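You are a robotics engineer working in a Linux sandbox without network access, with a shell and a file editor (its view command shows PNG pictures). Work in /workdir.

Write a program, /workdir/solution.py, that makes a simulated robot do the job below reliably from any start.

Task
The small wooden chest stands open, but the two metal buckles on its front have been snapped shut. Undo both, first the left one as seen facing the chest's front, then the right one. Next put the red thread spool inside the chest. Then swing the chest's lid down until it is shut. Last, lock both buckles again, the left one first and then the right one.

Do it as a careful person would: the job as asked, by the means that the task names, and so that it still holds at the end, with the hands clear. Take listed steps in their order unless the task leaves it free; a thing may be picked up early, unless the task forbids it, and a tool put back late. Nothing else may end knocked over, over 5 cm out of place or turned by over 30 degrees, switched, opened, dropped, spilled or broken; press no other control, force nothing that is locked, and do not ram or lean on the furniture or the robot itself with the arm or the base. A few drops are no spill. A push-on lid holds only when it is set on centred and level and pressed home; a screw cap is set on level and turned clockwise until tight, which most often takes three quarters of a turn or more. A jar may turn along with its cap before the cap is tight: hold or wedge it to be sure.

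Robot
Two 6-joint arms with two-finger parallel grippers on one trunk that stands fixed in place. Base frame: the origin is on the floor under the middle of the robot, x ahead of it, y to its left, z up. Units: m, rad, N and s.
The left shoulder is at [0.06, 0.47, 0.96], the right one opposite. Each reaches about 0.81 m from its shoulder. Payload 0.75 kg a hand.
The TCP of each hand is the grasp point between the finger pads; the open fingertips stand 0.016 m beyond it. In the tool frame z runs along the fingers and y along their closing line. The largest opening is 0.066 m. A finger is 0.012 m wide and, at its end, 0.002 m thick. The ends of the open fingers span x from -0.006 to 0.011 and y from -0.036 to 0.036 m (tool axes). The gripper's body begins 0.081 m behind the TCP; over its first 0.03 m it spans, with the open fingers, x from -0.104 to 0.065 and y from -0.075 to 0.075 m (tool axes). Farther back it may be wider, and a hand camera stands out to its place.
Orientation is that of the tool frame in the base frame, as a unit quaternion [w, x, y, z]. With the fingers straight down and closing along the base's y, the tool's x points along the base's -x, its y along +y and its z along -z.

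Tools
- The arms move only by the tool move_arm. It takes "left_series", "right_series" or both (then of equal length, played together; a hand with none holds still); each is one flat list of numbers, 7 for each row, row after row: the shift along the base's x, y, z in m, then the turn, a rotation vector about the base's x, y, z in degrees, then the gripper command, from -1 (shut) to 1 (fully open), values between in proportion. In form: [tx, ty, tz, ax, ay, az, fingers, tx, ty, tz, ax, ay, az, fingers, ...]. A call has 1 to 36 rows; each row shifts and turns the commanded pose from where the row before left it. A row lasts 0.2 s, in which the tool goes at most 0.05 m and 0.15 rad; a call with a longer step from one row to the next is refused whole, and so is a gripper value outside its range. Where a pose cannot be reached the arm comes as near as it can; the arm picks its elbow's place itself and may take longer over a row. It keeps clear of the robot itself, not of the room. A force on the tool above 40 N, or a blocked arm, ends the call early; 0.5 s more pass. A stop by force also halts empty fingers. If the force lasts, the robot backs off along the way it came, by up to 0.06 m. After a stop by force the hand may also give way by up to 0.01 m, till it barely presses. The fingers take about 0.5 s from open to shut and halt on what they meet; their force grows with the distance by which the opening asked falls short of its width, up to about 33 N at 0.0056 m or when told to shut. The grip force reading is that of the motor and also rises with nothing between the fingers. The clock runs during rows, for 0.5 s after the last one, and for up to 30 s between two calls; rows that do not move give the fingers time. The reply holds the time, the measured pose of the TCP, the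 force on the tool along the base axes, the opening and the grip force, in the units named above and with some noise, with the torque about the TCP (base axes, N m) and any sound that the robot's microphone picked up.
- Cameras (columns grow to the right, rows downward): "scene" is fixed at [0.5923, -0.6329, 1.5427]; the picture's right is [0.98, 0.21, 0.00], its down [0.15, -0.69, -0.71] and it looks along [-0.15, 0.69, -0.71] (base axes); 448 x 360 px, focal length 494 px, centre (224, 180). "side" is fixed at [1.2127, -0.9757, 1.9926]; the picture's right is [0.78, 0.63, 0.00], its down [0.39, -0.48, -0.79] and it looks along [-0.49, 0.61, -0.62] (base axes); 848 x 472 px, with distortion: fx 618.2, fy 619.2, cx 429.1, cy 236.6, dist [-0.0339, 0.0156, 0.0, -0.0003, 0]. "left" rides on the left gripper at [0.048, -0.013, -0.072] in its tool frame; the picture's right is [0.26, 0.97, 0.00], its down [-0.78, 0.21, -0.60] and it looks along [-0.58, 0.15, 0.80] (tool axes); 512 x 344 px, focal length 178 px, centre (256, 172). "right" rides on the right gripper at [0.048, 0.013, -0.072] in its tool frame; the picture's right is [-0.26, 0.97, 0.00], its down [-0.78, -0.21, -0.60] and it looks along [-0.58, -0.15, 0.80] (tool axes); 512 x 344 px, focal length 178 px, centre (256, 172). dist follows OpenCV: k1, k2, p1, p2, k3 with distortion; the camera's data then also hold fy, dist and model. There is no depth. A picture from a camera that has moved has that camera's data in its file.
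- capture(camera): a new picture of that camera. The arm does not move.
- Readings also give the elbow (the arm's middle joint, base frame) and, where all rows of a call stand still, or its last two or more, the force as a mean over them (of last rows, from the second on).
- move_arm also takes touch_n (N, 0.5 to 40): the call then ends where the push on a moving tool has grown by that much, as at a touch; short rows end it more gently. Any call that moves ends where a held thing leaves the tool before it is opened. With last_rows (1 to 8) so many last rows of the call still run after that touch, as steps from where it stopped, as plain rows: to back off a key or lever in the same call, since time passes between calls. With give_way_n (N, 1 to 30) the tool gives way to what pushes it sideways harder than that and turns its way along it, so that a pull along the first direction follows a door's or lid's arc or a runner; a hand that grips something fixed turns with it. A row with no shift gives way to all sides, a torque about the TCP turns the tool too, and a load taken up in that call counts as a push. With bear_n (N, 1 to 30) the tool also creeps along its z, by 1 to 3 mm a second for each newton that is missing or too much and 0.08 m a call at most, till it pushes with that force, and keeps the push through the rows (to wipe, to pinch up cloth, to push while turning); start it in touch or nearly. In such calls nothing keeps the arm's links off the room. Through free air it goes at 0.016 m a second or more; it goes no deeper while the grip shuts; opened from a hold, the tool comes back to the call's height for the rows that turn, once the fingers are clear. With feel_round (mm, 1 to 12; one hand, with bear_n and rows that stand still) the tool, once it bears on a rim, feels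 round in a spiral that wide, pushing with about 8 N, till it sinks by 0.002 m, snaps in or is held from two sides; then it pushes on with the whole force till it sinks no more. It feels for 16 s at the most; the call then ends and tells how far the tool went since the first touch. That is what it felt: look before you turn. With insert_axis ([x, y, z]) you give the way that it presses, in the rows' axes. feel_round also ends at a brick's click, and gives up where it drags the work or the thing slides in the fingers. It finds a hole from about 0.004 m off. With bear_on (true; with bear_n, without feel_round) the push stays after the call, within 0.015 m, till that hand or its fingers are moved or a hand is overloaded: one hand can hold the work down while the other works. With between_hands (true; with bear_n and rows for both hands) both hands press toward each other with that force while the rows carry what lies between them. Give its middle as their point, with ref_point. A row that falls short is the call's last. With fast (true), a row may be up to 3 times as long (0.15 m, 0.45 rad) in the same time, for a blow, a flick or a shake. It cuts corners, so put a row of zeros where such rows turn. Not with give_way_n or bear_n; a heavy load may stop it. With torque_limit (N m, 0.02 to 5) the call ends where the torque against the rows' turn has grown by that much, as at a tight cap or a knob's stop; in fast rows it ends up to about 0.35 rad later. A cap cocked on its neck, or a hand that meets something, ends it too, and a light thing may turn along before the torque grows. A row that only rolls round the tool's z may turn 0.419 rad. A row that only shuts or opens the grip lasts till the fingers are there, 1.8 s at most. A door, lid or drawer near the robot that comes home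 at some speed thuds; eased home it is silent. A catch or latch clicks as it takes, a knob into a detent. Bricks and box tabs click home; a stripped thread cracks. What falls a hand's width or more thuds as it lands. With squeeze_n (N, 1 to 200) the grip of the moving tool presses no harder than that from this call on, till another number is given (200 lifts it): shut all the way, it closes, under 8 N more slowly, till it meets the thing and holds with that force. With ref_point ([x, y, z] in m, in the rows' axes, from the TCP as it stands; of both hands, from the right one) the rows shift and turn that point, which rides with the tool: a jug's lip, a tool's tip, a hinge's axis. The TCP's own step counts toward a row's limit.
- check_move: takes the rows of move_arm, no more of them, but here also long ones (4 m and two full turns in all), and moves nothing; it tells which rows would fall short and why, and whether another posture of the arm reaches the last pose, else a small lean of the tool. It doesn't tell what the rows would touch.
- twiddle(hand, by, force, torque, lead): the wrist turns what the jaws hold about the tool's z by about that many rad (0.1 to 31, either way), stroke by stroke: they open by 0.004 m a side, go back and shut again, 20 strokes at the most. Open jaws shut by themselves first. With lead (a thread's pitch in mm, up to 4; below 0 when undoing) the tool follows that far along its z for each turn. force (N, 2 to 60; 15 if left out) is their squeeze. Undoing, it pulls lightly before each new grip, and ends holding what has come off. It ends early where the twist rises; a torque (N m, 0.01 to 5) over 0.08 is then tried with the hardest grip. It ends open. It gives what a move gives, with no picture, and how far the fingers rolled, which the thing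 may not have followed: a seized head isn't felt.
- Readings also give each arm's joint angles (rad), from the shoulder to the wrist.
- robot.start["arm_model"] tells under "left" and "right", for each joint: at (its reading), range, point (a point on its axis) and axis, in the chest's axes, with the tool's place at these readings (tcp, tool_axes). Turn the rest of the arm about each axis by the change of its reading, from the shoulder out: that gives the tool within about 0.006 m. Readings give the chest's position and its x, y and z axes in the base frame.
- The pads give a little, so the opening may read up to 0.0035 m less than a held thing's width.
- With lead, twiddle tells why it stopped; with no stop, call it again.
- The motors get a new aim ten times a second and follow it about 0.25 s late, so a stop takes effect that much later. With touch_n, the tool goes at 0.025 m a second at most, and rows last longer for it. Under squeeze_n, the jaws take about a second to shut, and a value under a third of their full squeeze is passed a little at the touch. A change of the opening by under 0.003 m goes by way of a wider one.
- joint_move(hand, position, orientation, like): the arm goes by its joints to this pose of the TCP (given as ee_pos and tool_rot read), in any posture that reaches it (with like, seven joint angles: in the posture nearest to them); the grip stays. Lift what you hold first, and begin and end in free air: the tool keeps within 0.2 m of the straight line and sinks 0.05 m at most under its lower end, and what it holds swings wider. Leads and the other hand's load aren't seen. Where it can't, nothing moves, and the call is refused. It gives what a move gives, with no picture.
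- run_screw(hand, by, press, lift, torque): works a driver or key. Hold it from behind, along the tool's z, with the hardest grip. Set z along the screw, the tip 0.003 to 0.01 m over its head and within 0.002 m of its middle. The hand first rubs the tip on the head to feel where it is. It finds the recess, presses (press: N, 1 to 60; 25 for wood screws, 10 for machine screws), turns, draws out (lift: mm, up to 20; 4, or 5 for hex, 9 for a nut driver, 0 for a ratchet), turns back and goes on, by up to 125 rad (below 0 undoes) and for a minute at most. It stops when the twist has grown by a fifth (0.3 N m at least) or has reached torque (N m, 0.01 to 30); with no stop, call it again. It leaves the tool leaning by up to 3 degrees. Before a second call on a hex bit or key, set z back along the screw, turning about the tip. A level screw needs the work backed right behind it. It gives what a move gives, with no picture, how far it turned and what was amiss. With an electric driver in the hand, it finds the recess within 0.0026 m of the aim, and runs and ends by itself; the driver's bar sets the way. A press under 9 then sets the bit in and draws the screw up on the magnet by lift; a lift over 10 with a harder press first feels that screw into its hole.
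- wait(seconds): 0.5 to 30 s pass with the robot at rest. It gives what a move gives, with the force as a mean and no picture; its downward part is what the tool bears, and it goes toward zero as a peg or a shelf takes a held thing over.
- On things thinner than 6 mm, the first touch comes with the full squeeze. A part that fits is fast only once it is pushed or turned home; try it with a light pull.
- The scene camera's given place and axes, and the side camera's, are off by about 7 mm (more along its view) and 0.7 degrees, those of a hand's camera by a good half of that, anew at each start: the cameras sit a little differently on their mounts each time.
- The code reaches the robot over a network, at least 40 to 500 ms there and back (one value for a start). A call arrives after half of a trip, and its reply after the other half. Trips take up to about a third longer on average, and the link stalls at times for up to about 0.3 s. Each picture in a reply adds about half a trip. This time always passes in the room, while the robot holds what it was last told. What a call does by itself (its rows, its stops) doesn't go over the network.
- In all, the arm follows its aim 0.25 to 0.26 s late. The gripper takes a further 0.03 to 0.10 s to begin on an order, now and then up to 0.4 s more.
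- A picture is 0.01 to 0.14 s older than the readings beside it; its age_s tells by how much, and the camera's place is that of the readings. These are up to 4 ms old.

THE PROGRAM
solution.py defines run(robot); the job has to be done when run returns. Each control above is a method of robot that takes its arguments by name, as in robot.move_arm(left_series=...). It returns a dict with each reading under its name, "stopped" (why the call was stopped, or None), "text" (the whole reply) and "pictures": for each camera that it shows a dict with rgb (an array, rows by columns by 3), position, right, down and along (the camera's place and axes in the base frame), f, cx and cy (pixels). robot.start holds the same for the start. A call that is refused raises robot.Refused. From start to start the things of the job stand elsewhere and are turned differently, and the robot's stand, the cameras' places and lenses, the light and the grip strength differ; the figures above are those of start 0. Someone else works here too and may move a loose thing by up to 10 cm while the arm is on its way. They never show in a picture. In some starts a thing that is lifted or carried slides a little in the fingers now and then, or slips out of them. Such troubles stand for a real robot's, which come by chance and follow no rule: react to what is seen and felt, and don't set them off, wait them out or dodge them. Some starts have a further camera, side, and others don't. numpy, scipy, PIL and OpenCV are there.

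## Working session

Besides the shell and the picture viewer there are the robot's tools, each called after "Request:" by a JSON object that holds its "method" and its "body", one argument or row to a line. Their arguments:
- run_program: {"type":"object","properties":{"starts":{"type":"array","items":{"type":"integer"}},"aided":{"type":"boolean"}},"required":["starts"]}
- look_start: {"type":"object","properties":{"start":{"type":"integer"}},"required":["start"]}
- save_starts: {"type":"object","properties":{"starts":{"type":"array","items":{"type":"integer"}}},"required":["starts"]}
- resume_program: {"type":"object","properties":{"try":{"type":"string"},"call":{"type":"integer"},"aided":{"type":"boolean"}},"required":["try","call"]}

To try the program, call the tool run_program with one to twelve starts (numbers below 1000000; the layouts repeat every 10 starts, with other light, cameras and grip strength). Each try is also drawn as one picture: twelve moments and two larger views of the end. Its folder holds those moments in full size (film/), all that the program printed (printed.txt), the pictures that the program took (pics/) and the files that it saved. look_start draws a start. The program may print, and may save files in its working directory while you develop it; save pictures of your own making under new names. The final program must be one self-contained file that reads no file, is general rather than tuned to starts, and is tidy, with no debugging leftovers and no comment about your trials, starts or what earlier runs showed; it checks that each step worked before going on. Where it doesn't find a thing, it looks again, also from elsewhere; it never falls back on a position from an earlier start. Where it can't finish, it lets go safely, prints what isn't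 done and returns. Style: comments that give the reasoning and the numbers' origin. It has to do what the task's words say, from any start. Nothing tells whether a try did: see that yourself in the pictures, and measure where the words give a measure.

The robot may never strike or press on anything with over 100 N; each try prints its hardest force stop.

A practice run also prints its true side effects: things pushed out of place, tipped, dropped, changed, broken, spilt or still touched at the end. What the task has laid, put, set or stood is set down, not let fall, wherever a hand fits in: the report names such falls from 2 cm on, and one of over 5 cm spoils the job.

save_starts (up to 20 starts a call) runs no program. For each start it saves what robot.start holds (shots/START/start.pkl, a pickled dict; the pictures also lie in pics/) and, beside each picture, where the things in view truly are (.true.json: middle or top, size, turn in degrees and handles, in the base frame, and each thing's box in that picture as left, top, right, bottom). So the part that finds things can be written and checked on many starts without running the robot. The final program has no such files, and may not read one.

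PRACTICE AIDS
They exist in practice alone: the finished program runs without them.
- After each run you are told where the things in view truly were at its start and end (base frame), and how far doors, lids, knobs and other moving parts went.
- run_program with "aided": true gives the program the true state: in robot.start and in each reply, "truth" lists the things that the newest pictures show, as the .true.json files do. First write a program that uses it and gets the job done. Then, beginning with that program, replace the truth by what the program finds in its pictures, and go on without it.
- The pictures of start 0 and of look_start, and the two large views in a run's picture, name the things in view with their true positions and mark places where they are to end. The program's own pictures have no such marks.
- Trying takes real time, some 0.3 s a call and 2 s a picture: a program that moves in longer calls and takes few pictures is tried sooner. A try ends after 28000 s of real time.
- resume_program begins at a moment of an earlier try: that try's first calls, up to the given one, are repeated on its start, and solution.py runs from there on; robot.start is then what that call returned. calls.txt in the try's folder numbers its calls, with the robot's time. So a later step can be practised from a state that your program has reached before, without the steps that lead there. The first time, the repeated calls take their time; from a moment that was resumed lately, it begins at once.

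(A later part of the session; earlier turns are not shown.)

```bash
cd /workdir; ls; ls src dev runs; cat src/10_head.py; cat src/20_arm.py
```

```text
__pycache__
dev
pics
runs
shots
solution.py
src
start0
dev:
a2.py
a3.py
arm1.py
dbg.py
e1.py
e2.py
e3.py
e4.py
e5.py
f1.pkl
f1.py
f2.pkl
f2.py
f3.pkl
f3.py
g1.py
g2.py
kin.py
lib0.py
mk.sh
mont.py
t1.py
trk.py
vis0.py

runs:
002_start0
003_start0
004_start0
004_start1
005_start0
006_start0
007_start0

src:
10_head.py
20_arm.py
30_vision.py
40_world.py
"""Undo a chest's two buckles, put the red spool in, shut the lid, lock up again.

The arm's readings are off by millimetres and degrees, while a buckle is only
33 mm long. So everything is planned in the chest's own frame, and the hand
cameras measure where the fingers truly are in it, by fitting the chest's edges
and the fingers' edges to each picture.

Chest frame: origin on the table under the chest's middle, u to the right as
seen facing its front, v towards its back, w up. Lengths are in metres.
"""
import cv2
import numpy as np
from scipy.spatial.transform import Rotation

# The chest's measures come from fitting its edges in pictures from many sides.
HALF_U, HALF_V, RIM, WALL = 0.181, 0.087, 0.147, 0.008
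LID_HEIGHT, LID_OPEN = 0.033, 95.0
LID_HINGE = np.array([0.0, 0.088, RIM])
BAND_U, BAND_THICK = 0.1535, 0.0015     # inner edge of the leather corner bands
BUCKLE_U = {"left": -0.1665, "right": 0.1665}
BUCKLE_V, BUCKLE_W = -0.090, 0.066      # the buckles' hinge
LOCKED, UNDONE = 170.0, 0.0             # degrees up from hanging straight down
TABLE_Z = 0.76                          # first guess, refined with the chest's pose

# Tool frame: the middle of the fingertips' end edge, and the widest opening.
TIP = np.array([0.0026, 0.0, 0.016])
MAX_GAP = 0.066


class Failed(Exception):
    """A step can't be finished; the text says why."""


class OutOfReach(Failed):
    """The arm has no posture for a pose."""


def unit(v):
    return np.asarray(v, float) / np.linalg.norm(v)


def turn(vector):
    """Rotation matrix of a rotation vector."""
    return cv2.Rodrigues(np.asarray(vector, float))[0]


def turn_between(start, end):
    """Rotation vector that takes one orientation to another."""
    return Rotation.from_matrix(end @ start.T).as_rotvec()


def about_u(degrees):
    return turn([np.radians(degrees), 0, 0])


def about_w(degrees):
    return turn([0, 0, np.radians(degrees)])


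def tool_axes(pitch, yaw=0.0, roll=0.0):
    """Fingers along v and closing along u, then dipped, swung and rolled (degrees)."""
    level = np.array([[0.0, -1, 0], [0, 0, 1], [-1, 0, 0]])
    return about_w(yaw) @ about_u(-pitch) @ level @ about_w(roll)


def shifted(pose, delta):
    """A pose moved by a shift (3 numbers) and a rotation vector (3 numbers)."""
    return pose[0] + delta[:3], turn(delta[3:]) @ pose[1]


def pose_change(start, end):
    return np.r_[end[0] - start[0], turn_between(start[1], end[1])]


def on_lid(points, angle):
    """Where points of the shut lid are when it stands open by angle degrees."""
    return (np.asarray(points, float) - LID_HINGE) @ about_u(-angle).T + LID_HINGE


# ---------------------------------------------------------------- the arms

class Arm:
    """One arm, moved in its own readings, with its joints' friction made up for."""

    JOINTS = [0, 1, 3, 4, 5, 6]     # the third of the seven readings is no joint

    def __init__(self, robot, hand):
        self.robot, self.hand = robot, hand
        model = robot.start["arm_model"][hand]
        trunk = np.array(robot.start["chest position"])
        self.at = np.array(model["at"])[self.JOINTS]
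        self.limits = np.array(model["range"])[self.JOINTS]
        self.points = np.array(model["point"])[self.JOINTS] + trunk
        self.axes = np.array([unit(model["axis"][j]) for j in self.JOINTS])
        self.tcp = np.array(model["tcp"]) + trunk
        self.tcp_axes = Rotation.from_matrix(np.array(model["tool_axes"]).T).as_matrix()
        # A joint sticks while reading minus command is within this band (rad).
        # The shoulder's and elbow's bands are wide and offset by gravity. These
        # are typical values from free moves; every free move refines them.
        self.rising = np.array([-3, 2, 0, -4, -6, -4]) * 1e-3
        self.falling = np.array([3, 44, 22, 3, 6, 4]) * 1e-3
        self.grip = 1.0
        self.read(robot.start)
        self.lag = np.zeros(6)
        self.command = self.forward(self.q)

    def forward(self, q, jacobian=False):
        """Pose of the TCP at these joint angles."""
        axes, shift, joints = np.eye(3), np.zeros(3), []
        for point, axis, angle in zip(self.points, self.axes, q - self.at):
            joints.append((axes @ point + shift, axes @ axis))
            step = turn(axis * angle)
            shift = shift + axes @ (point - step @ point)
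            axes = axes @ step
        pose = axes @ self.tcp + shift, axes @ self.tcp_axes
        if not jacobian:
            return pose
        points, directions = np.array(joints).transpose(1, 0, 2)
        return pose, np.vstack([np.cross(directions, pose[0] - points).T, directions.T])

    def inverse(self, pose, q):
        """Joint angles near q for a pose, with room left for the friction's lead."""
        low, high = self.limits[:, 0] + 0.05, self.limits[:, 1] - 0.05
        low[2] = 0.42       # the elbow is straight at 0.2 rad, and weak close to that
        for _ in range(80):
            now, jac = self.forward(q, jacobian=True)
            error = pose_change(now, pose)
            if np.linalg.norm(error) < 3e-5:
                return q
            step = jac.T @ np.linalg.solve(jac @ jac.T + 2e-5 * np.eye(6), error)
            q = np.clip(q + step * min(1.0, 0.2 / np.abs(step).max()), low, high)
        raise OutOfReach(f"the {self.hand} arm can't reach {np.round(pose[0], 3)}")

    def read(self, reply):
        self.reply = reply
        self.gap = reply[self.hand + "_finger_gap"]
        # The angles are rounded to 1 mrad; the TCP's reading is finer and refines them.
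        q = np.array(reply[self.hand + "_joint angles"])[self.JOINTS]
        pose, jac = self.forward(q, jacobian=True)
        miss = np.array(reply[self.hand + "_ee_pos"]) - pose[0]
        self.q = q + jac[:3].T @ np.linalg.solve(jac[:3] @ jac[:3].T + 3e-3 * np.eye(3), miss)

    def follow(self, postures, grip=None, settle=0, free=True, **options):
        """Take the joints through these postures; False if the robot stopped early.

        Each joint is commanded ahead by its friction band's edge on the side
        it moves to. free says that nothing is touched, so that what is left of
        the lag at the end is friction and may be learnt.
        """
        self.grip = self.grip if grip is None else grip
        rows, command, q, travel = [], self.command, self.q, np.zeros(6)
        for posture in postures:
            step, q = posture - q, posture
            travel = np.where(step * travel >= 0, travel + step, step)
            self.lag = np.where(travel > 0.0015, self.rising,
                                np.where(travel < -0.0015, self.falling, self.lag))
            target = self.forward(q - self.lag)
            change = pose_change(command, target)
            # A row may go 0.05 m and 0.15 rad.
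            count = int(max(np.linalg.norm(change[:3]) / 0.049,
                            np.linalg.norm(change[3:]) / 0.148)) + 1
            rows += [[*change[:3] / count, *np.degrees(change[3:]) / count, self.grip]] * count
            command = target
        rows += [[0, 0, 0, 0, 0, 0, self.grip]] * settle
        for first in range(0, len(rows), 36):
            series = [float(x) for row in rows[first:first + 36] for x in row]
            self.read(self.robot.move_arm(**{self.hand + "_series": series}, **options))
            if self.reply["stopped"]:
                self.command, self.lag = self.forward(self.q), np.zeros(6)
                return False
        self.command = command
        if free:
            miss = np.where(np.abs(travel) > 0.006, np.clip(self.q - q, -0.015, 0.015), 0)
            self.rising = self.rising + miss * np.where(travel > 0, 0.5, 0.15)
            self.falling = self.falling + miss * np.where(travel < 0, 0.5, 0.15)
        return True

    def set_gap(self, gap, **options):
        self.follow([], grip=2 * gap / MAX_GAP - 1, settle=2, free=False, **options)

    def jump(self, q):
        """Go to a posture through free air; this also makes the command known exactly."""
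        position, axes = self.forward(q)
        self.read(self.robot.joint_move(
            hand=self.hand, position=position.tolist(),
            orientation=np.roll(Rotation.from_matrix(axes).as_quat(), 1).tolist(),
            like=np.insert(q, 2, 0).tolist()))
        self.command, self.lag = (position, axes), self.q - q
```

```bash
cd /workdir; cat src/30_vision.py; cat src/40_world.py
```

```text
# ---------------------------------------------------------------- fitting edges

class Picture:
    """A camera's picture. Poses given to it are (place, axes) of the camera."""

    def __init__(self, data):
        self.rgb = data["rgb"]
        self.smooth = cv2.GaussianBlur(self.rgb.astype(np.float32), (0, 0), 0.6)
        self.focal = np.array([data["f"], data.get("fy", data["f"])])
        self.centre = np.array([data["cx"], data["cy"]]) - 0.5
        self.dist = np.array(data["dist"]) if data.get("dist") is not None else np.zeros(5)
        axes = np.c_[data["right"], data["down"], data["along"]]
        self.given = np.array(data["position"]), Rotation.from_matrix(axes).as_matrix()
        self.covered = np.zeros(self.rgb.shape[:2], np.uint8)

    def project(self, pose, points):
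        """Pixels of points; those behind the camera land far outside the picture."""
        local = (np.asarray(points, float) - pose[0]) @ pose[1]
        plane = local[..., :2] / np.maximum(local[..., 2:], 0.004)
        if self.dist.any():
            r2 = np.minimum((plane ** 2).sum(-1, keepdims=True), 1.5)
            plane = plane * (1 + self.dist[0] * r2 + self.dist[1] * r2 ** 2)
        return plane * self.focal + self.centre + 1e4 * (local[..., 2:] < 0.004)

    def ray(self, pose, pixel):
        plane = (np.asarray(pixel, float) - self.centre) / self.focal
        r2 = plane @ plane
        return pose[1] @ unit([*plane / (1 + self.dist[0] * r2 + self.dist[1] * r2 ** 2), 1])

    def shows(self, pixels):
        """Which pixels are in the picture and not covered."""
        size = np.array(self.covered.shape[::-1])
        x, y = np.moveaxis(np.clip(np.round(pixels), 0, size - 1).astype(int), -1, 0)
        return ((pixels > 2) & (pixels < size - 3)).all(-1) & (self.covered[y, x] == 0)

    def cover(self, pose, points, margin=3):
        """Leave out the part of the picture in which a convex body is seen."""
        hull = cv2.convexHull(self.project(pose, points).astype(np.int32))
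        cv2.fillConvexPoly(self.covered, hull, 1)
        cv2.polylines(self.covered, [hull], True, 1, 2 * margin)


ANY_SIDE = (0, 0, 0)


class Shape:
    """Straight edges (start, end, way to the brighter side), and blocks that hide them."""

    def __init__(self, edges, blocks=()):
        self.edges = np.array(edges, float)
        self.blocks = blocks        # (lowest corner, highest corner, lid angle)

    def hidden(self, eye, points):
        hidden = np.zeros(points.shape[:-1], bool)
        for low, high, angle in self.blocks:
            start = on_lid(eye, -angle)
            way = on_lid(points, -angle) - start + 1e-9
            # Blocks are taken 0.8 mm smaller, so that they don't hide their own edges.
            a, b = (np.add(low, 8e-4) - start) / way, (np.add(high, -8e-4) - start) / way
            enter, leave = np.minimum(a, b).max(-1), np.maximum(a, b).min(-1)
            hidden |= (enter < leave) & (enter < 1) & (leave > 0)
        return hidden

    def pieces(self, picture, pose, length):
        """The edges' visible parts, cut into pieces about length pixels long."""
        along = np.linspace(0, 1, 150)[:, None]
        points = self.edges[:, None, 0] * (1 - along) + self.edges[:, None, 1] * along
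        pixels = picture.project(pose, points)
        visible = picture.shows(pixels) & ~self.hidden(pose[0], points)
        pieces = []
        for edge, pts, pix, seen in zip(self.edges, points, pixels, visible):
            bounds = np.flatnonzero(np.diff(np.r_[0, seen, 0])).reshape(-1, 2)
            for first, last in bounds:
                run = np.linalg.norm(pix[first:last] - pix[first], axis=1)
                count = int(run[-1] / length + 0.55)
                cuts = first + np.searchsorted(run, np.linspace(0, run[-1] - 1e-6, count + 1))
                pieces += [(pts[a], pts[b], edge[2]) for a, b in zip(cuts, cuts[1:]) if b > a]
        return np.array(pieces).reshape(-1, 3, 3)


def chest_shape(lid):
    """The chest with its lid at this angle; None leaves the lid out."""
    a, b, band = HALF_U, HALF_V, HALF_V + BAND_THICK
    edges = [((-0.15, -b, 0), (0.15, -b, 0), (0, -1, -1))]
    for s in (-1, 1):
        edges += [((s * 0.156, -band, 0), (s * 0.177, -band, 0), (0, -1, -1)),
                  ((s * a, -band + 7e-4, 0), (s * a, -band + 7e-4, 0.06), ANY_SIDE),
                  ((s * BAND_U, -band, 0.002), (s * BAND_U, -band, 0.06), ANY_SIDE),
                  ((s * a, -b, 0.102), (s * a, -b, RIM), ANY_SIDE),
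                  ((s * a, -b, 0), (s * a, b, 0), (s, 0, -1)),
                  ((s * a, b, 0), (s * a, b, RIM), ANY_SIDE),
                  ((s * a, -b, RIM), (s * a, b, RIM), ANY_SIDE)]
    edges.append(((-0.15, -b, RIM), (0.15, -b, RIM), ANY_SIDE))
    i, j = a - WALL, b - WALL
    blocks = [((-a, -b, 0), (a, -j, RIM), 0), ((-a, j, 0), (a, b, RIM), 0),
              ((-a, -b, 0), (-i, b, RIM), 0), ((i, -b, 0), (a, b, RIM), 0),
              ((-a, -b, 0), (a, b, 0.02), 0)]
    # The rim's top catches more light than the walls inside.
    edges += [((-i, -j, RIM), (i, -j, RIM), (0, -1, 0)), ((-i, j, RIM), (i, j, RIM), (0, 1, 1))]
    edges += [((s * i, -j, RIM), (s * i, j, RIM), (s, 0, 0)) for s in (-1, 1)]
    if lid is not None:
        top = RIM + LID_HEIGHT
        own = [((-0.15, -b, top), (0.15, -b, top), ANY_SIDE),
               ((-0.15, b, top), (0.15, b, top), ANY_SIDE)]
        for s in (-1, 1):
            own += [((s * a, -b, top), (s * a, b, top), ANY_SIDE),
                    ((s * a, -b, RIM), (s * a, -b, top), ANY_SIDE)]
        if lid > 5:
            # The hanging straps hide the front half of the lid's side walls.
            own += [((-0.15, -b, RIM), (0.15, -b, RIM), ANY_SIDE),
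                    ((-0.15, -j, RIM), (0.15, -j, RIM), (0, -1, 0))]
            for s in (-1, 1):
                own += [((s * a, 0.01, RIM), (s * a, b, RIM), ANY_SIDE),
                        ((s * i, 0.01, RIM), (s * i, j, RIM), (s, 0, 0))]
        edges += [(*on_lid([p, q], lid), about_u(-lid) @ side) for p, q, side in own]
        blocks += [((-a, -b, RIM), (a, -j, top), lid), ((-a, j, RIM), (a, b, top), lid),
                   ((-a, -b, RIM), (-i, b, top), lid), ((i, -b, RIM), (a, b, top), lid),
                   ((-a, -b, top - WALL), (a, b, top), lid)]
    return Shape(edges, blocks)


def on_finger(points, side, gap):
    """Tool-frame places of points given in mm on one finger (y outwards from its pad)."""
    return (np.array(points) / 1000 + [0, gap / 2, 0]) * [1, side, 1]


def finger_shape(gap):
    """The fingers' edges that a hand camera sees, triangulated over several openings."""
    outline = [((7.0, 0, 16.2), (-2.0, 0, 16.8), ANY_SIDE),        # the tip's end
               ((-2.4, 0, 17.0), (-23.0, 5.8, -40), ANY_SIDE),     # far edge
               ((7.2, 4.0, 16.0), (14.4, 20.0, -20), ANY_SIDE),    # near, outer edge
               ((1.3, 1.8, -0.5), (-17.7, 7.1, -53), (-1, 0, 0)),  # rim of the window
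               ((1.3, 1.8, -0.5), (3.2, 3.9, -14), (1, 0, 0))]
    return Shape([(*on_finger([p, q], side, gap), bright)
                  for side in (-1, 1) for p, q, bright in outline])


def cover_fingers(picture, mount, gap):
    blade = [(7.6, 0, 16.5), (-2.4, 0, 17), (7.4, 4, 16.5), (19, 28, -42), (17, 4, -38),
             (-33, 7, -62), (0, 7, -62)]
    root = [(x, y, z) for y in (5, 34)
            for x, z in ((16, -38), (23, -46), (24, -54), (16, -70), (-30, -70), (-26, -50))]
    for side in (-1, 1):
        for part in (blade, root):
            picture.cover(mount, on_finger(part, side, gap))


class Profiles:
    """Contrast across each piece of edge, out to reach pixels on both sides."""

    def __init__(self, picture, pose, pieces, reach):
        self.picture, self.pose, self.ends = picture, pose, pieces[:, :2]
        a, b = picture.project(pose, self.ends).transpose(1, 0, 2)
        self.middle = (a + b) / 2
        self.normal = (b - a)[:, ::-1] * [-1, 1] / np.linalg.norm(b - a, axis=1)[:, None]
        steps = np.arange(-reach - 1, reach + 1.01, 0.5)
        line = a[:, None] + np.linspace(0, 1, 12)[:, None] * (b - a)[:, None]
        grid = line[:, :, None] + steps[:, None] * self.normal[:, None, None]
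        grid = grid.reshape(-1, len(steps), 2).astype(np.float32)
        colour = cv2.remap(picture.smooth, grid, None, cv2.INTER_LINEAR,
                           borderMode=cv2.BORDER_REPLICATE)
        colour = colour.reshape(len(a), 12, len(steps), 3).mean(1)
        change = colour[:, 2:] - colour[:, :-2]
        centre = self.ends.mean(1)
        bright = picture.project(pose, centre + pieces[:, 2] * 1e-3) - picture.project(pose, centre)
        wrong_way = change.mean(2) * (bright * self.normal).sum(1)[:, None] < 0
        self.offsets = steps[1:-1]
        self.slope = np.where(wrong_way, 0, np.sqrt((change ** 2).mean(2)))
        # Relative to the brightness around, so that light and shade don't matter.
        self.contrast = self.slope / (cv2.blur(colour.mean(2), (9, 1))[:, 1:-1] + 15)

    def expected(self, pose):
        """How far each piece would lie along its normal with the camera at pose."""
        return ((self.picture.project(pose, self.ends).mean(1) - self.middle) * self.normal).sum(1)

    def jacobian(self):
        return np.array([self.expected(shifted(self.pose, d)) / 1e-5 for d in np.eye(6) * 1e-5]).T

    def peaks(self):
        """Offset and weight (0 to 1) of each piece's four clearest edges."""
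        s = self.slope
        height = np.where((s[:, 1:-1] > s[:, :-2]) & (s[:, 1:-1] >= s[:, 2:]),
                          self.contrast[:, 1:-1], 0)
        best, row = np.argsort(-height, axis=1)[:, :4], np.arange(len(s))[:, None]
        a, b, c = s[row, best], s[row, best + 1], s[row, best + 2]
        offset = self.offsets[best + 1] + 0.25 * (a - c) / np.minimum(a - 2 * b + c, -1e-6)
        return np.where(height[row, best] > 0, offset, 0), edge_weight(height[row, best])


def edge_weight(contrast):
    """Wood grain stays under a contrast of about 0.06; true edges are above it."""
    return contrast ** 2 / (contrast ** 2 + 0.06 ** 2)


def rough_pose(picture, shape, pose, spread):
    """The most promising change of pose, by a random search within the spread."""
    pieces = shape.pieces(picture, pose, 18)
    if len(pieces) < 8:
        return np.zeros(6)
    profiles = Profiles(picture, pose, pieces, 45)
    worth = cv2.GaussianBlur(edge_weight(0.75 * profiles.contrast), (25, 1), 3.5)
    scale, random = np.linalg.cholesky(spread), np.random.default_rng(0)
    effect = profiles.jacobian() @ scale
    tries = np.r_[np.zeros((1, 6)), random.normal(size=(6000, 6))]
    for shrink in 0.35 * 0.7 ** np.arange(6):
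        place = np.round((tries @ effect.T - profiles.offsets[0]) * 2).astype(int)
        value = worth[np.arange(len(pieces)), np.clip(place, 0, worth.shape[1] - 1)].mean(1)
        best = tries[np.argsort(0.002 * (tries ** 2).sum(1) - value)[:100]]
        tries = np.r_[best, np.repeat(best, 30, 0) + random.normal(size=(3000, 6)) * shrink]
    return scale @ best[0]


def refine_pose(picture, shape, pose, spread, delta):
    """Robust fit of the edges, from pose changed by delta and with spread as its prior.

    Returns the change, its covariance, and the share of the edges that was found.
    """
    prior = np.linalg.inv(spread)
    for reach, sigma in ((7, 3.0), (4, 1.5), (3, 0.8)):
        now = shifted(pose, delta)
        pieces = shape.pieces(picture, now, 12)
        if len(pieces) < 12:
            return np.zeros(6), spread, 0.0
        profiles = Profiles(picture, now, pieces, reach)
        (offsets, weights), jac = profiles.peaks(), profiles.jacobian()
        for _ in range(8):
            misses = offsets - profiles.expected(shifted(pose, delta))[:, None]
            fits = weights * np.exp(-0.5 * (misses / sigma) ** 2)
            pick = np.arange(len(fits)), fits.argmax(1)
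            weighted = jac.T * fits[pick] / sigma ** 2
            information = weighted @ jac + prior
            delta = delta + np.linalg.solve(information, weighted @ misses[pick] - prior @ delta)
    return delta, np.linalg.inv(information), fits[pick].mean()


def fit_pose(picture, shape, pose, spread):
    """The better of the fits from the expected pose and from a search around it."""
    prior = np.linalg.inv(spread)
    fits = [refine_pose(picture, shape, pose, spread, start)
            for start in (np.zeros(6), rough_pose(picture, shape, pose, spread))]
    return max(fits, key=lambda fit: fit[2] - 0.002 * fit[0] @ prior @ fit[0])


# ---------------------------------------------------------------- where things are

class World:
    """Kalman filter for the chest's pose and for the errors of arms and cameras."""

    CHEST = slice(0, 4)     # x, y, z and yaw in the base frame
    PART = {"right": slice(4, 10), "left": slice(10, 16),       # true minus read joint angles
            "scene": slice(16, 22), "side": slice(22, 28)}      # true minus given camera pose
    GOOD_FIT = 0.55         # right fits find 0.7 to 0.9 of the edges, wrong ones under 0.5

    def __init__(self, robot):
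        self.robot = robot
        self.arms = {hand: Arm(robot, hand) for hand in ("left", "right")}
        self.lid = LID_OPEN
        self.state = np.zeros(28)
        # The task's figures: tools are 2 to 6 degrees off, fixed cameras 7 mm and 0.7 degrees.
        joints, camera = [0.015, 0.02, 0.02, 0.03, 0.04, 0.03], [0.008] * 3 + [0.01] * 3
        self.spread = np.diag([0.015, 0.015, 0.008, 0.03] + joints * 2 + camera * 2) ** 2
        self.mounts, self.finger_pictures, self.last_look = {}, {}, {}
        for hand, arm in self.arms.items():
            picture = Picture(robot.start["pictures"][hand])
            position, axes = arm.forward(arm.q)
            self.mounts[hand] = axes.T @ (picture.given[0] - position), axes.T @ picture.given[1]
            self.finger_pictures[hand] = [picture]
            self.last_look[hand] = arm.q
        self.given_mounts = dict(self.mounts)

    def to_chest(self, pose, state=None):
        state = self.state if state is None else state
        axes = turn([0, 0, state[3]])
        return (pose[0] - state[:3]) @ axes, axes.T @ pose[1]

    def to_base(self, pose):
        axes = turn([0, 0, self.state[3]])
        return self.state[:3] + axes @ pose[0], axes @ pose[1]

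    def tool(self, hand, state=None):
        """True pose of a hand's TCP in the chest frame."""
        state = self.state if state is None else state
        arm = self.arms[hand]
        return self.to_chest(arm.forward(arm.q + state[self.PART[hand]]), state)

    def tip(self, hand):
        position, axes = self.tool(hand)
        return position + axes @ TIP

    def posture(self, hand, tip, axes, near=None):
        """The joint readings at which the fingertips are at tip, in the chest frame."""
        arm, error = self.arms[hand], self.state[self.PART[hand]]
        near = arm.q if near is None else near
        return arm.inverse(self.to_base((tip - axes @ TIP, axes)), near + error) - error

    def camera(self, name, picture, state=None):
        """True pose of a camera in the chest frame."""
        state = self.state if state is None else state
        if name not in self.arms:
            return self.to_chest(shifted(picture.given, state[self.PART[name]]), state)
        position, axes = self.tool(name, state)
        return position + axes @ self.mounts[name][0], axes @ self.mounts[name][1]

    def calibrate(self, hand):
        """Find where the camera sits on its hand, from how it sees the open fingers.

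        In the mean of several pictures the fingers stay sharp and the rest fades.
        """
        pictures = self.finger_pictures[hand]
        mean = pictures[0]
        mean.smooth = np.mean([cv2.GaussianBlur(p.rgb.astype(np.float32), (0, 0), 0.6)
                               for p in pictures], axis=0)
        spread = np.diag([0.004] * 3 + [0.004] * 3) ** 2
        given = self.given_mounts[hand]
        delta, _, found = fit_pose(mean, finger_shape(MAX_GAP), given, spread)
        if found > self.GOOD_FIT:
            self.mounts[hand] = shifted(given, delta)
        return found

    def doubt_chest(self, distance):
        """Allow for the chest having been pushed about this far."""
        self.spread[self.CHEST, self.CHEST] += np.diag([distance, distance, 0, distance * 4]) ** 2

    def capture(self, name):
        picture = Picture(self.robot.capture(camera=name)["pictures"][name])
        if name in self.arms:
            arm, part = self.arms[name], self.PART[name]
            if arm.gap > MAX_GAP - 0.001 and len(self.finger_pictures[name]) < 6:
                self.finger_pictures[name].append(picture)
                self.calibrate(name)
            cover_fingers(picture, self.mounts[name], arm.gap)
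            # Play and sag make the joints' errors drift by some mrad as the arm moves.
            drift = 0.0015 + 0.012 * np.minimum(np.abs(arm.q - self.last_look[name]), 0.6)
            self.spread[part, part] += np.diag(drift ** 2)
            self.last_look[name] = arm.q
        return picture

    def prior(self, name, picture):
        """Expected camera pose, its covariance, and its Jacobian by the state."""
        pose = self.camera(name, picture)
        jac = np.zeros((6, len(self.state)))
        for i in np.r_[self.CHEST, self.PART[name]]:
            nudged = self.state + 1e-5 * np.eye(len(self.state))[i]
            jac[:, i] = pose_change(pose, self.camera(name, picture, nudged)) / 1e-5
        return pose, jac @ self.spread @ jac.T + np.diag([2e-4] * 3 + [1e-3] * 3) ** 2, jac

    def learn(self, name, picture):
        """Fit the chest in a picture, and if it fits, correct the state by that."""
        pose, spread, jac = self.prior(name, picture)
        delta, left, picture.found = fit_pose(picture, chest_shape(self.lid), pose, spread)
        if picture.found > self.GOOD_FIT:
            gain = self.spread @ jac.T @ np.linalg.inv(spread)
            self.state = self.state + gain @ delta
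            self.spread = self.spread - gain @ (spread - left) @ gain.T
        picture.pose = self.camera(name, picture)
        return picture.found > self.GOOD_FIT

    def look(self, name):
        picture = self.capture(name)
        self.learn(name, picture)
        return picture

    def path(self, hand, waypoints, step=0.025):
        """Postures along straight lines through (tip, axes) waypoints."""
        q, start, postures = self.arms[hand].q, (self.tip(hand), self.tool(hand)[1]), []
        for end in waypoints:
            change = pose_change(start, end)
            count = int(max(np.linalg.norm(change[:3]) / step, np.linalg.norm(change[3:]) / 0.1)) + 1
            for i in range(1, count + 1):
                q = self.posture(hand, *shifted(start, change * i / count), near=q)
                postures.append(q)
            start = end
        return postures

    def move(self, hand, *waypoints, step=0.025, **options):
        waypoints = [(np.asarray(tip, float), axes) for tip, axes in waypoints]
        return self.arms[hand].follow(self.path(hand, waypoints, step), **options)
```

```bash
cd /workdir; cat dev/dbg.py dev/e5.py dev/mk.sh dev/mont.py; cat runs/007_start*/printed.txt
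```

```text
# ---- development aids
import pickle
np.set_printoptions(precision=1,suppress=True,linewidth=160)
LOG=[]
def dump(): pickle.dump(LOG,open('log.pkl','wb'))
def truth(rep):
    t=rep.get('truth') or []
    if isinstance(t,dict): t=t['things']
    return {x['name']:x for x in t}
def spy(robot,W):
    cap=robot.capture
    def capture(camera):
        r=cap(camera=camera); W.last_cap=r; return r
    robot.capture=capture
def peek(W,tag,name='right',learn=True):
    before=W.tip(name) if name in W.arms else None
    p=W.capture(name)
    if learn: W.learn(name,p)
    else: p.pose=W.camera(name,p); p.found=0
    T=truth(W.last_cap)
    ang={k.replace('chest ',''):v['now'] for k,v in T.items() if 'buckle' in k or k=='chest lid' or 'strap' in k}
    if name in W.arms:
        a=W.arms[name]
        print(tag,'t',a.reply['time_s'],'found %.2f'%p.found,'tip',W.tip(name)*1000,'d',(W.tip(name)-before)*1000,'gap %.1f'%(a.gap*1000),'F',np.array(a.reply[name+'_wrist_force']),ang,T.get('wooden chest',{}).get('centre'),a.reply['stopped'] or '',a.reply.get('sound',''))
    else: print(tag,name,ang)
    LOG.append((tag,dict(pictures=W.last_cap['pictures'],truth=T,pose=p.pose,covered=p.covered,found=p.found,state=W.state.copy(),mounts=dict(W.mounts),q={h:a.q for h,a in W.arms.items()},gap={h:a.gap for h,a in W.arms.items()},lid=W.lid)))
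    return p
def aided_world(robot):
    W=World(robot);spy(robot,W);T=truth(robot.start)
    W.state[:4]=[*T['wooden chest']['centre'][:2],0.76,np.radians(T['wooden chest']['yaw'])]
    return W
def arc(side,ang,r):
    a=np.radians(ang);return np.array([BUCKLE_U[side],BUCKLE_V-r*np.sin(a),BUCKLE_W-r*np.cos(a)])
def run(robot):
  try:
    W=aided_world(robot);a=W.arms['right'];h='right'
    a.jump(W.posture(h,np.array([-0.05,-0.18,0.27]),tool_axes(65)));peek(W,'a')
    W.move(h,((-0.166,-0.15,0.15),tool_axes(55)));peek(W,'b')
    R=tool_axes(48)
    W.move(h,((-0.1665,-0.125,0.09),R));peek(W,'c')
    print('mount',pose_change(W.given_mounts[h],W.mounts[h])*1000)
    t=np.array([-0.1665,-0.0945,0.078])
    W.move(h,(t+[0,-0.012,0.005],R),step=0.01);peek(W,'d')
    W.move(h,(t,R),step=0.005);peek(W,'e')
    a.set_gap(0,squeeze_n=6);print(a.reply['text']);peek(W,'f')
    off=t-arc('left',145,0.018)
    for ang in (130,110,90,70,50,30):
        W.move(h,(arc('left',ang,0.018)+off,R),step=0.004,free=False);peek(W,f'g{ang}');print('   want',(arc('left',ang,0.018)+off)*1000)
    a.set_gap(MAX_GAP);peek(W,'h')
    W.move(h,((-0.1665,-0.125,0.07),R));peek(W,'i')
    W.move(h,((-0.08,-0.125,0.11),R));peek(W,'j')
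  finally: dump()
#!/bin/bash
cd /workdir; cat src/[0-8]*.py dev/dbg.py dev/$1 > solution.py; python3 -m py_compile solution.py && date
import sys,pickle,cv2,numpy as np,glob
def load(run): return pickle.load(open(glob.glob(f'/workdir/runs/{run}*/**/log.pkl',recursive=True)[0],'rb'))
def tile(ims,n,path='/workdir/pics/m.png'):
    h=max(i.shape[0] for i in ims);w=max(i.shape[1] for i in ims)
    ims=[np.pad(i,((0,h-i.shape[0]),(0,w-i.shape[1]),(0,0))) for i in ims]
    while len(ims)%n: ims.append(ims[0]*0)
    cv2.imwrite(path,np.vstack([np.hstack(ims[i:i+n]) for i in range(0,len(ims),n)]))
if __name__=='__main__':
    L=load(sys.argv[1]); n=int(sys.argv[2]); sc=float(sys.argv[3]); tags=sys.argv[4:]
    ims=[]
    for tag,d in L:
        if tags and tag not in tags: continue
        for c,p in d['pictures'].items():
            im=p['rgb'][:,:,::-1]
            if c in('right','left'): im=im[::-1,::-1]
            elif not tags: continue
            im=cv2.resize(im,None,fx=sc,fy=sc,interpolation=cv2.INTER_CUBIC)
            cv2.putText(im,tag,(5,20),0,0.7,(0,255,255),2); ims.append(im)
    tile(ims,n)
a t 2.1 found 0.85 tip [ -55.2 -180.3  258.6] d [-3.3 -2.2  6.6] gap 65.9 F [12.8 14.5  4.2] {'left buckle': 170.0, 'right buckle': 170.0, 'lid': 95.0, 'left lid strap': 88.0, 'right lid strap': 88.0} [0.565, -0.029, 0.833]  
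b t 5.1 found 0.75 tip [-168.8 -150.5  147.9] d [-3.1 -0.  -2. ] gap 65.9 F [1.9 3.  6.7] {'left buckle': 170.0, 'right buckle': 170.0, 'lid': 95.0, 'left lid strap': 88.0} [0.565, -0.029, 0.833]  
c t 7.5 found 0.85 tip [-167.4 -125.2   87.4] d [-0.9 -0.6 -0.8] gap 65.9 F [1.8 4.1 6. ] {'left buckle': 170.0, 'right buckle': 170.0, 'lid': 95.0, 'left lid strap': 88.0} [0.565, -0.029, 0.833]  
mount [-0.8  0.4 -2.1 -1.8  0.4  2.8]
d t 9.3 found 0.86 tip [-166.4 -105.9   84.8] d [-0.4  0.7  0.6] gap 65.9 F [ -7.3 -14.5   1.9] {'left buckle': 170.0, 'right buckle': 170.0, 'lid': 95.0, 'left lid strap': 88.0} [0.565, -0.029, 0.833]  
e t 11.4 found 0.87 tip [-166.6  -93.4   78.8] d [ 0.2 -0.  -0.1] gap 65.9 F [ -8.5 -14.1   3. ] {'left buckle': 170.0, 'right buckle': 170.0, 'lid': 95.0, 'left lid strap': 88.0} [0.565, -0.029, 0.833]  
time_s: 15.3
left_ee_pos: [0.3003, 0.4704, 1.1584]
left_tool_rot: [-0.004, 0.002, 1.0, 0.0]
left_wrist_force: [0.1, 0.1, -0.2]
left_mean force: [-0.39, 0.34, -0.59]
left_torque: [-0.07, -0.08, -0.03]
left_finger_gap: 0.0657
left_grasp_force: 0.1
left_joint angles: [0.0, -0.337, 0.0, 1.583, -0.002, 1.902, -0.005]
left_elbow: [0.0159, 0.4676, 1.2627]
right_ee_pos: [0.3876, 0.0104, 0.8477]
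right_tool_rot: [0.322, -0.354, 0.871, 0.114]
right_wrist_force: [-5.4, -7.0, 4.9]
right_mean force: [-6.39, -10.45, 3.66]
right_torque: [-0.34, 0.12, -0.24]
right_finger_gap: 0.0372
right_grasp_force: 6.4
right_joint angles: [1.04, 0.586, 0.0, 1.613, -0.648, 0.337, 0.819]
right_elbow: [0.1685, -0.2844, 1.1768]
right joints allow a turn about the tool's z of: [2.269, -3.84]
chest position: [-0.0002, -0.0001, 0.96]
chest axes: [[1.0, 0.0, 0.0001], [0.0, 1.0, 0.0001], [-0.0001, -0.0001, 1.0]]
f t 15.3 found 0.87 tip [-166.5  -93.1   78.6] d [-0.1 -0.1  0. ] gap 37.2 F [-5.4 -7.   4.9] {'left buckle': 169.7, 'right buckle': 170.0, 'lid': 95.0, 'left lid strap': 88.2} [0.565, -0.029, 0.833]  
g130 t 17.1 found 0.87 tip [-166.6  -97.4   77.1] d [-0.2 -0.4 -0.3] gap 37.2 F [ 8.2 15.6 -4.7] {'left buckle': 156.5, 'right buckle': 170.0, 'lid': 95.0, 'left lid strap': 88.3} [0.565, -0.029, 0.833]  
   want [-166.5  -98.    74.8]
g110 t 19.1 found 0.87 tip [-166.6  -99.5   72. ] d [-0.2  0.2 -0.1] gap 36.5 F [0.4 4.1 7. ] {'left buckle': 144.3, 'right buckle': 170.0, 'lid': 95.0, 'left lid strap': 88.3} [0.565, -0.029, 0.833]  
   want [-166.5 -101.1   69.4]
g90 t 21.0 found 0.86 tip [-166.7 -100.6   66.5] d [-0.  -0.2 -0.1] gap 36.5 F [0.2 4.  7.2] {'left buckle': 125.3, 'right buckle': 170.0, 'lid': 95.0, 'left lid strap': 88.3} [0.565, -0.029, 0.833]  
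   want [-166.5 -102.2   63.3]
g70 t 23.0 found 0.85 tip [-166.6 -101.4   57.9] d [-0.   0.3  0.2] gap 36.5 F [-0.7  1.   6.3] {'left buckle': 87.6, 'right buckle': 170.0, 'lid': 95.0, 'left lid strap': 88.4} [0.565, -0.029, 0.833]  
   want [-166.5 -101.1   57.1]
g50 t 24.9 found 0.83 tip [-166.7  -96.    52. ] d [0.5 0.3 0.4] gap 36.5 F [-5.7 -7.9  5.1] {'left buckle': 54.0, 'right buckle': 170.0, 'lid': 95.0, 'left lid strap': 88.7} [0.566, -0.028, 0.833]  
   want [-166.5  -98.    51.7]
g30 t 27.3 found 0.79 tip [-167.   -92.3   49.2] d [ 0.3 -0.8 -0.2] gap 35.0 F [-10.3 -18.3   5.7] {'left buckle': 43.0, 'right buckle': 170.0, 'lid': 95.0, 'left lid strap': 88.8} [0.566, -0.028, 0.833]  
   want [-166.5  -93.2   47.7]
h t 30.1 found 0.82 tip [-168.3  -93.    49. ] d [-0.1 -0.7 -0.3] gap 66.0 F [-1.2 -2.5 -0.3] {'left buckle': 43.1, 'right buckle': 170.0, 'lid': 95.0, 'left lid strap': 88.8} [0.566, -0.028, 0.833]  
i t 32.0 found 0.85 tip [-167.6 -126.3   72. ] d [-0.2 -1.2 -0.3] gap 66.0 F [ 7.9 11.7 -8. ] {'left buckle': 43.1, 'right buckle': 170.0, 'lid': 95.0, 'left lid strap': 88.8} [0.566, -0.028, 0.833]  
j t 34.2 found 0.64 tip [ -79.  -124.7  112.8] d [1.3 0.7 1.6] gap 66.0 F [ 8.7 11.1 -6.6] {'left buckle': 43.1, 'right buckle': 170.0, 'lid': 95.0, 'left lid strap': 88.8, 'right lid strap': 88.8} [0.566, -0.028, 0.833]  
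```

```bash
cd /workdir/dev; python3 mont.py 007 3 1.0 c e f g110 g70 g30 h i j
```

```text
(no output)
```

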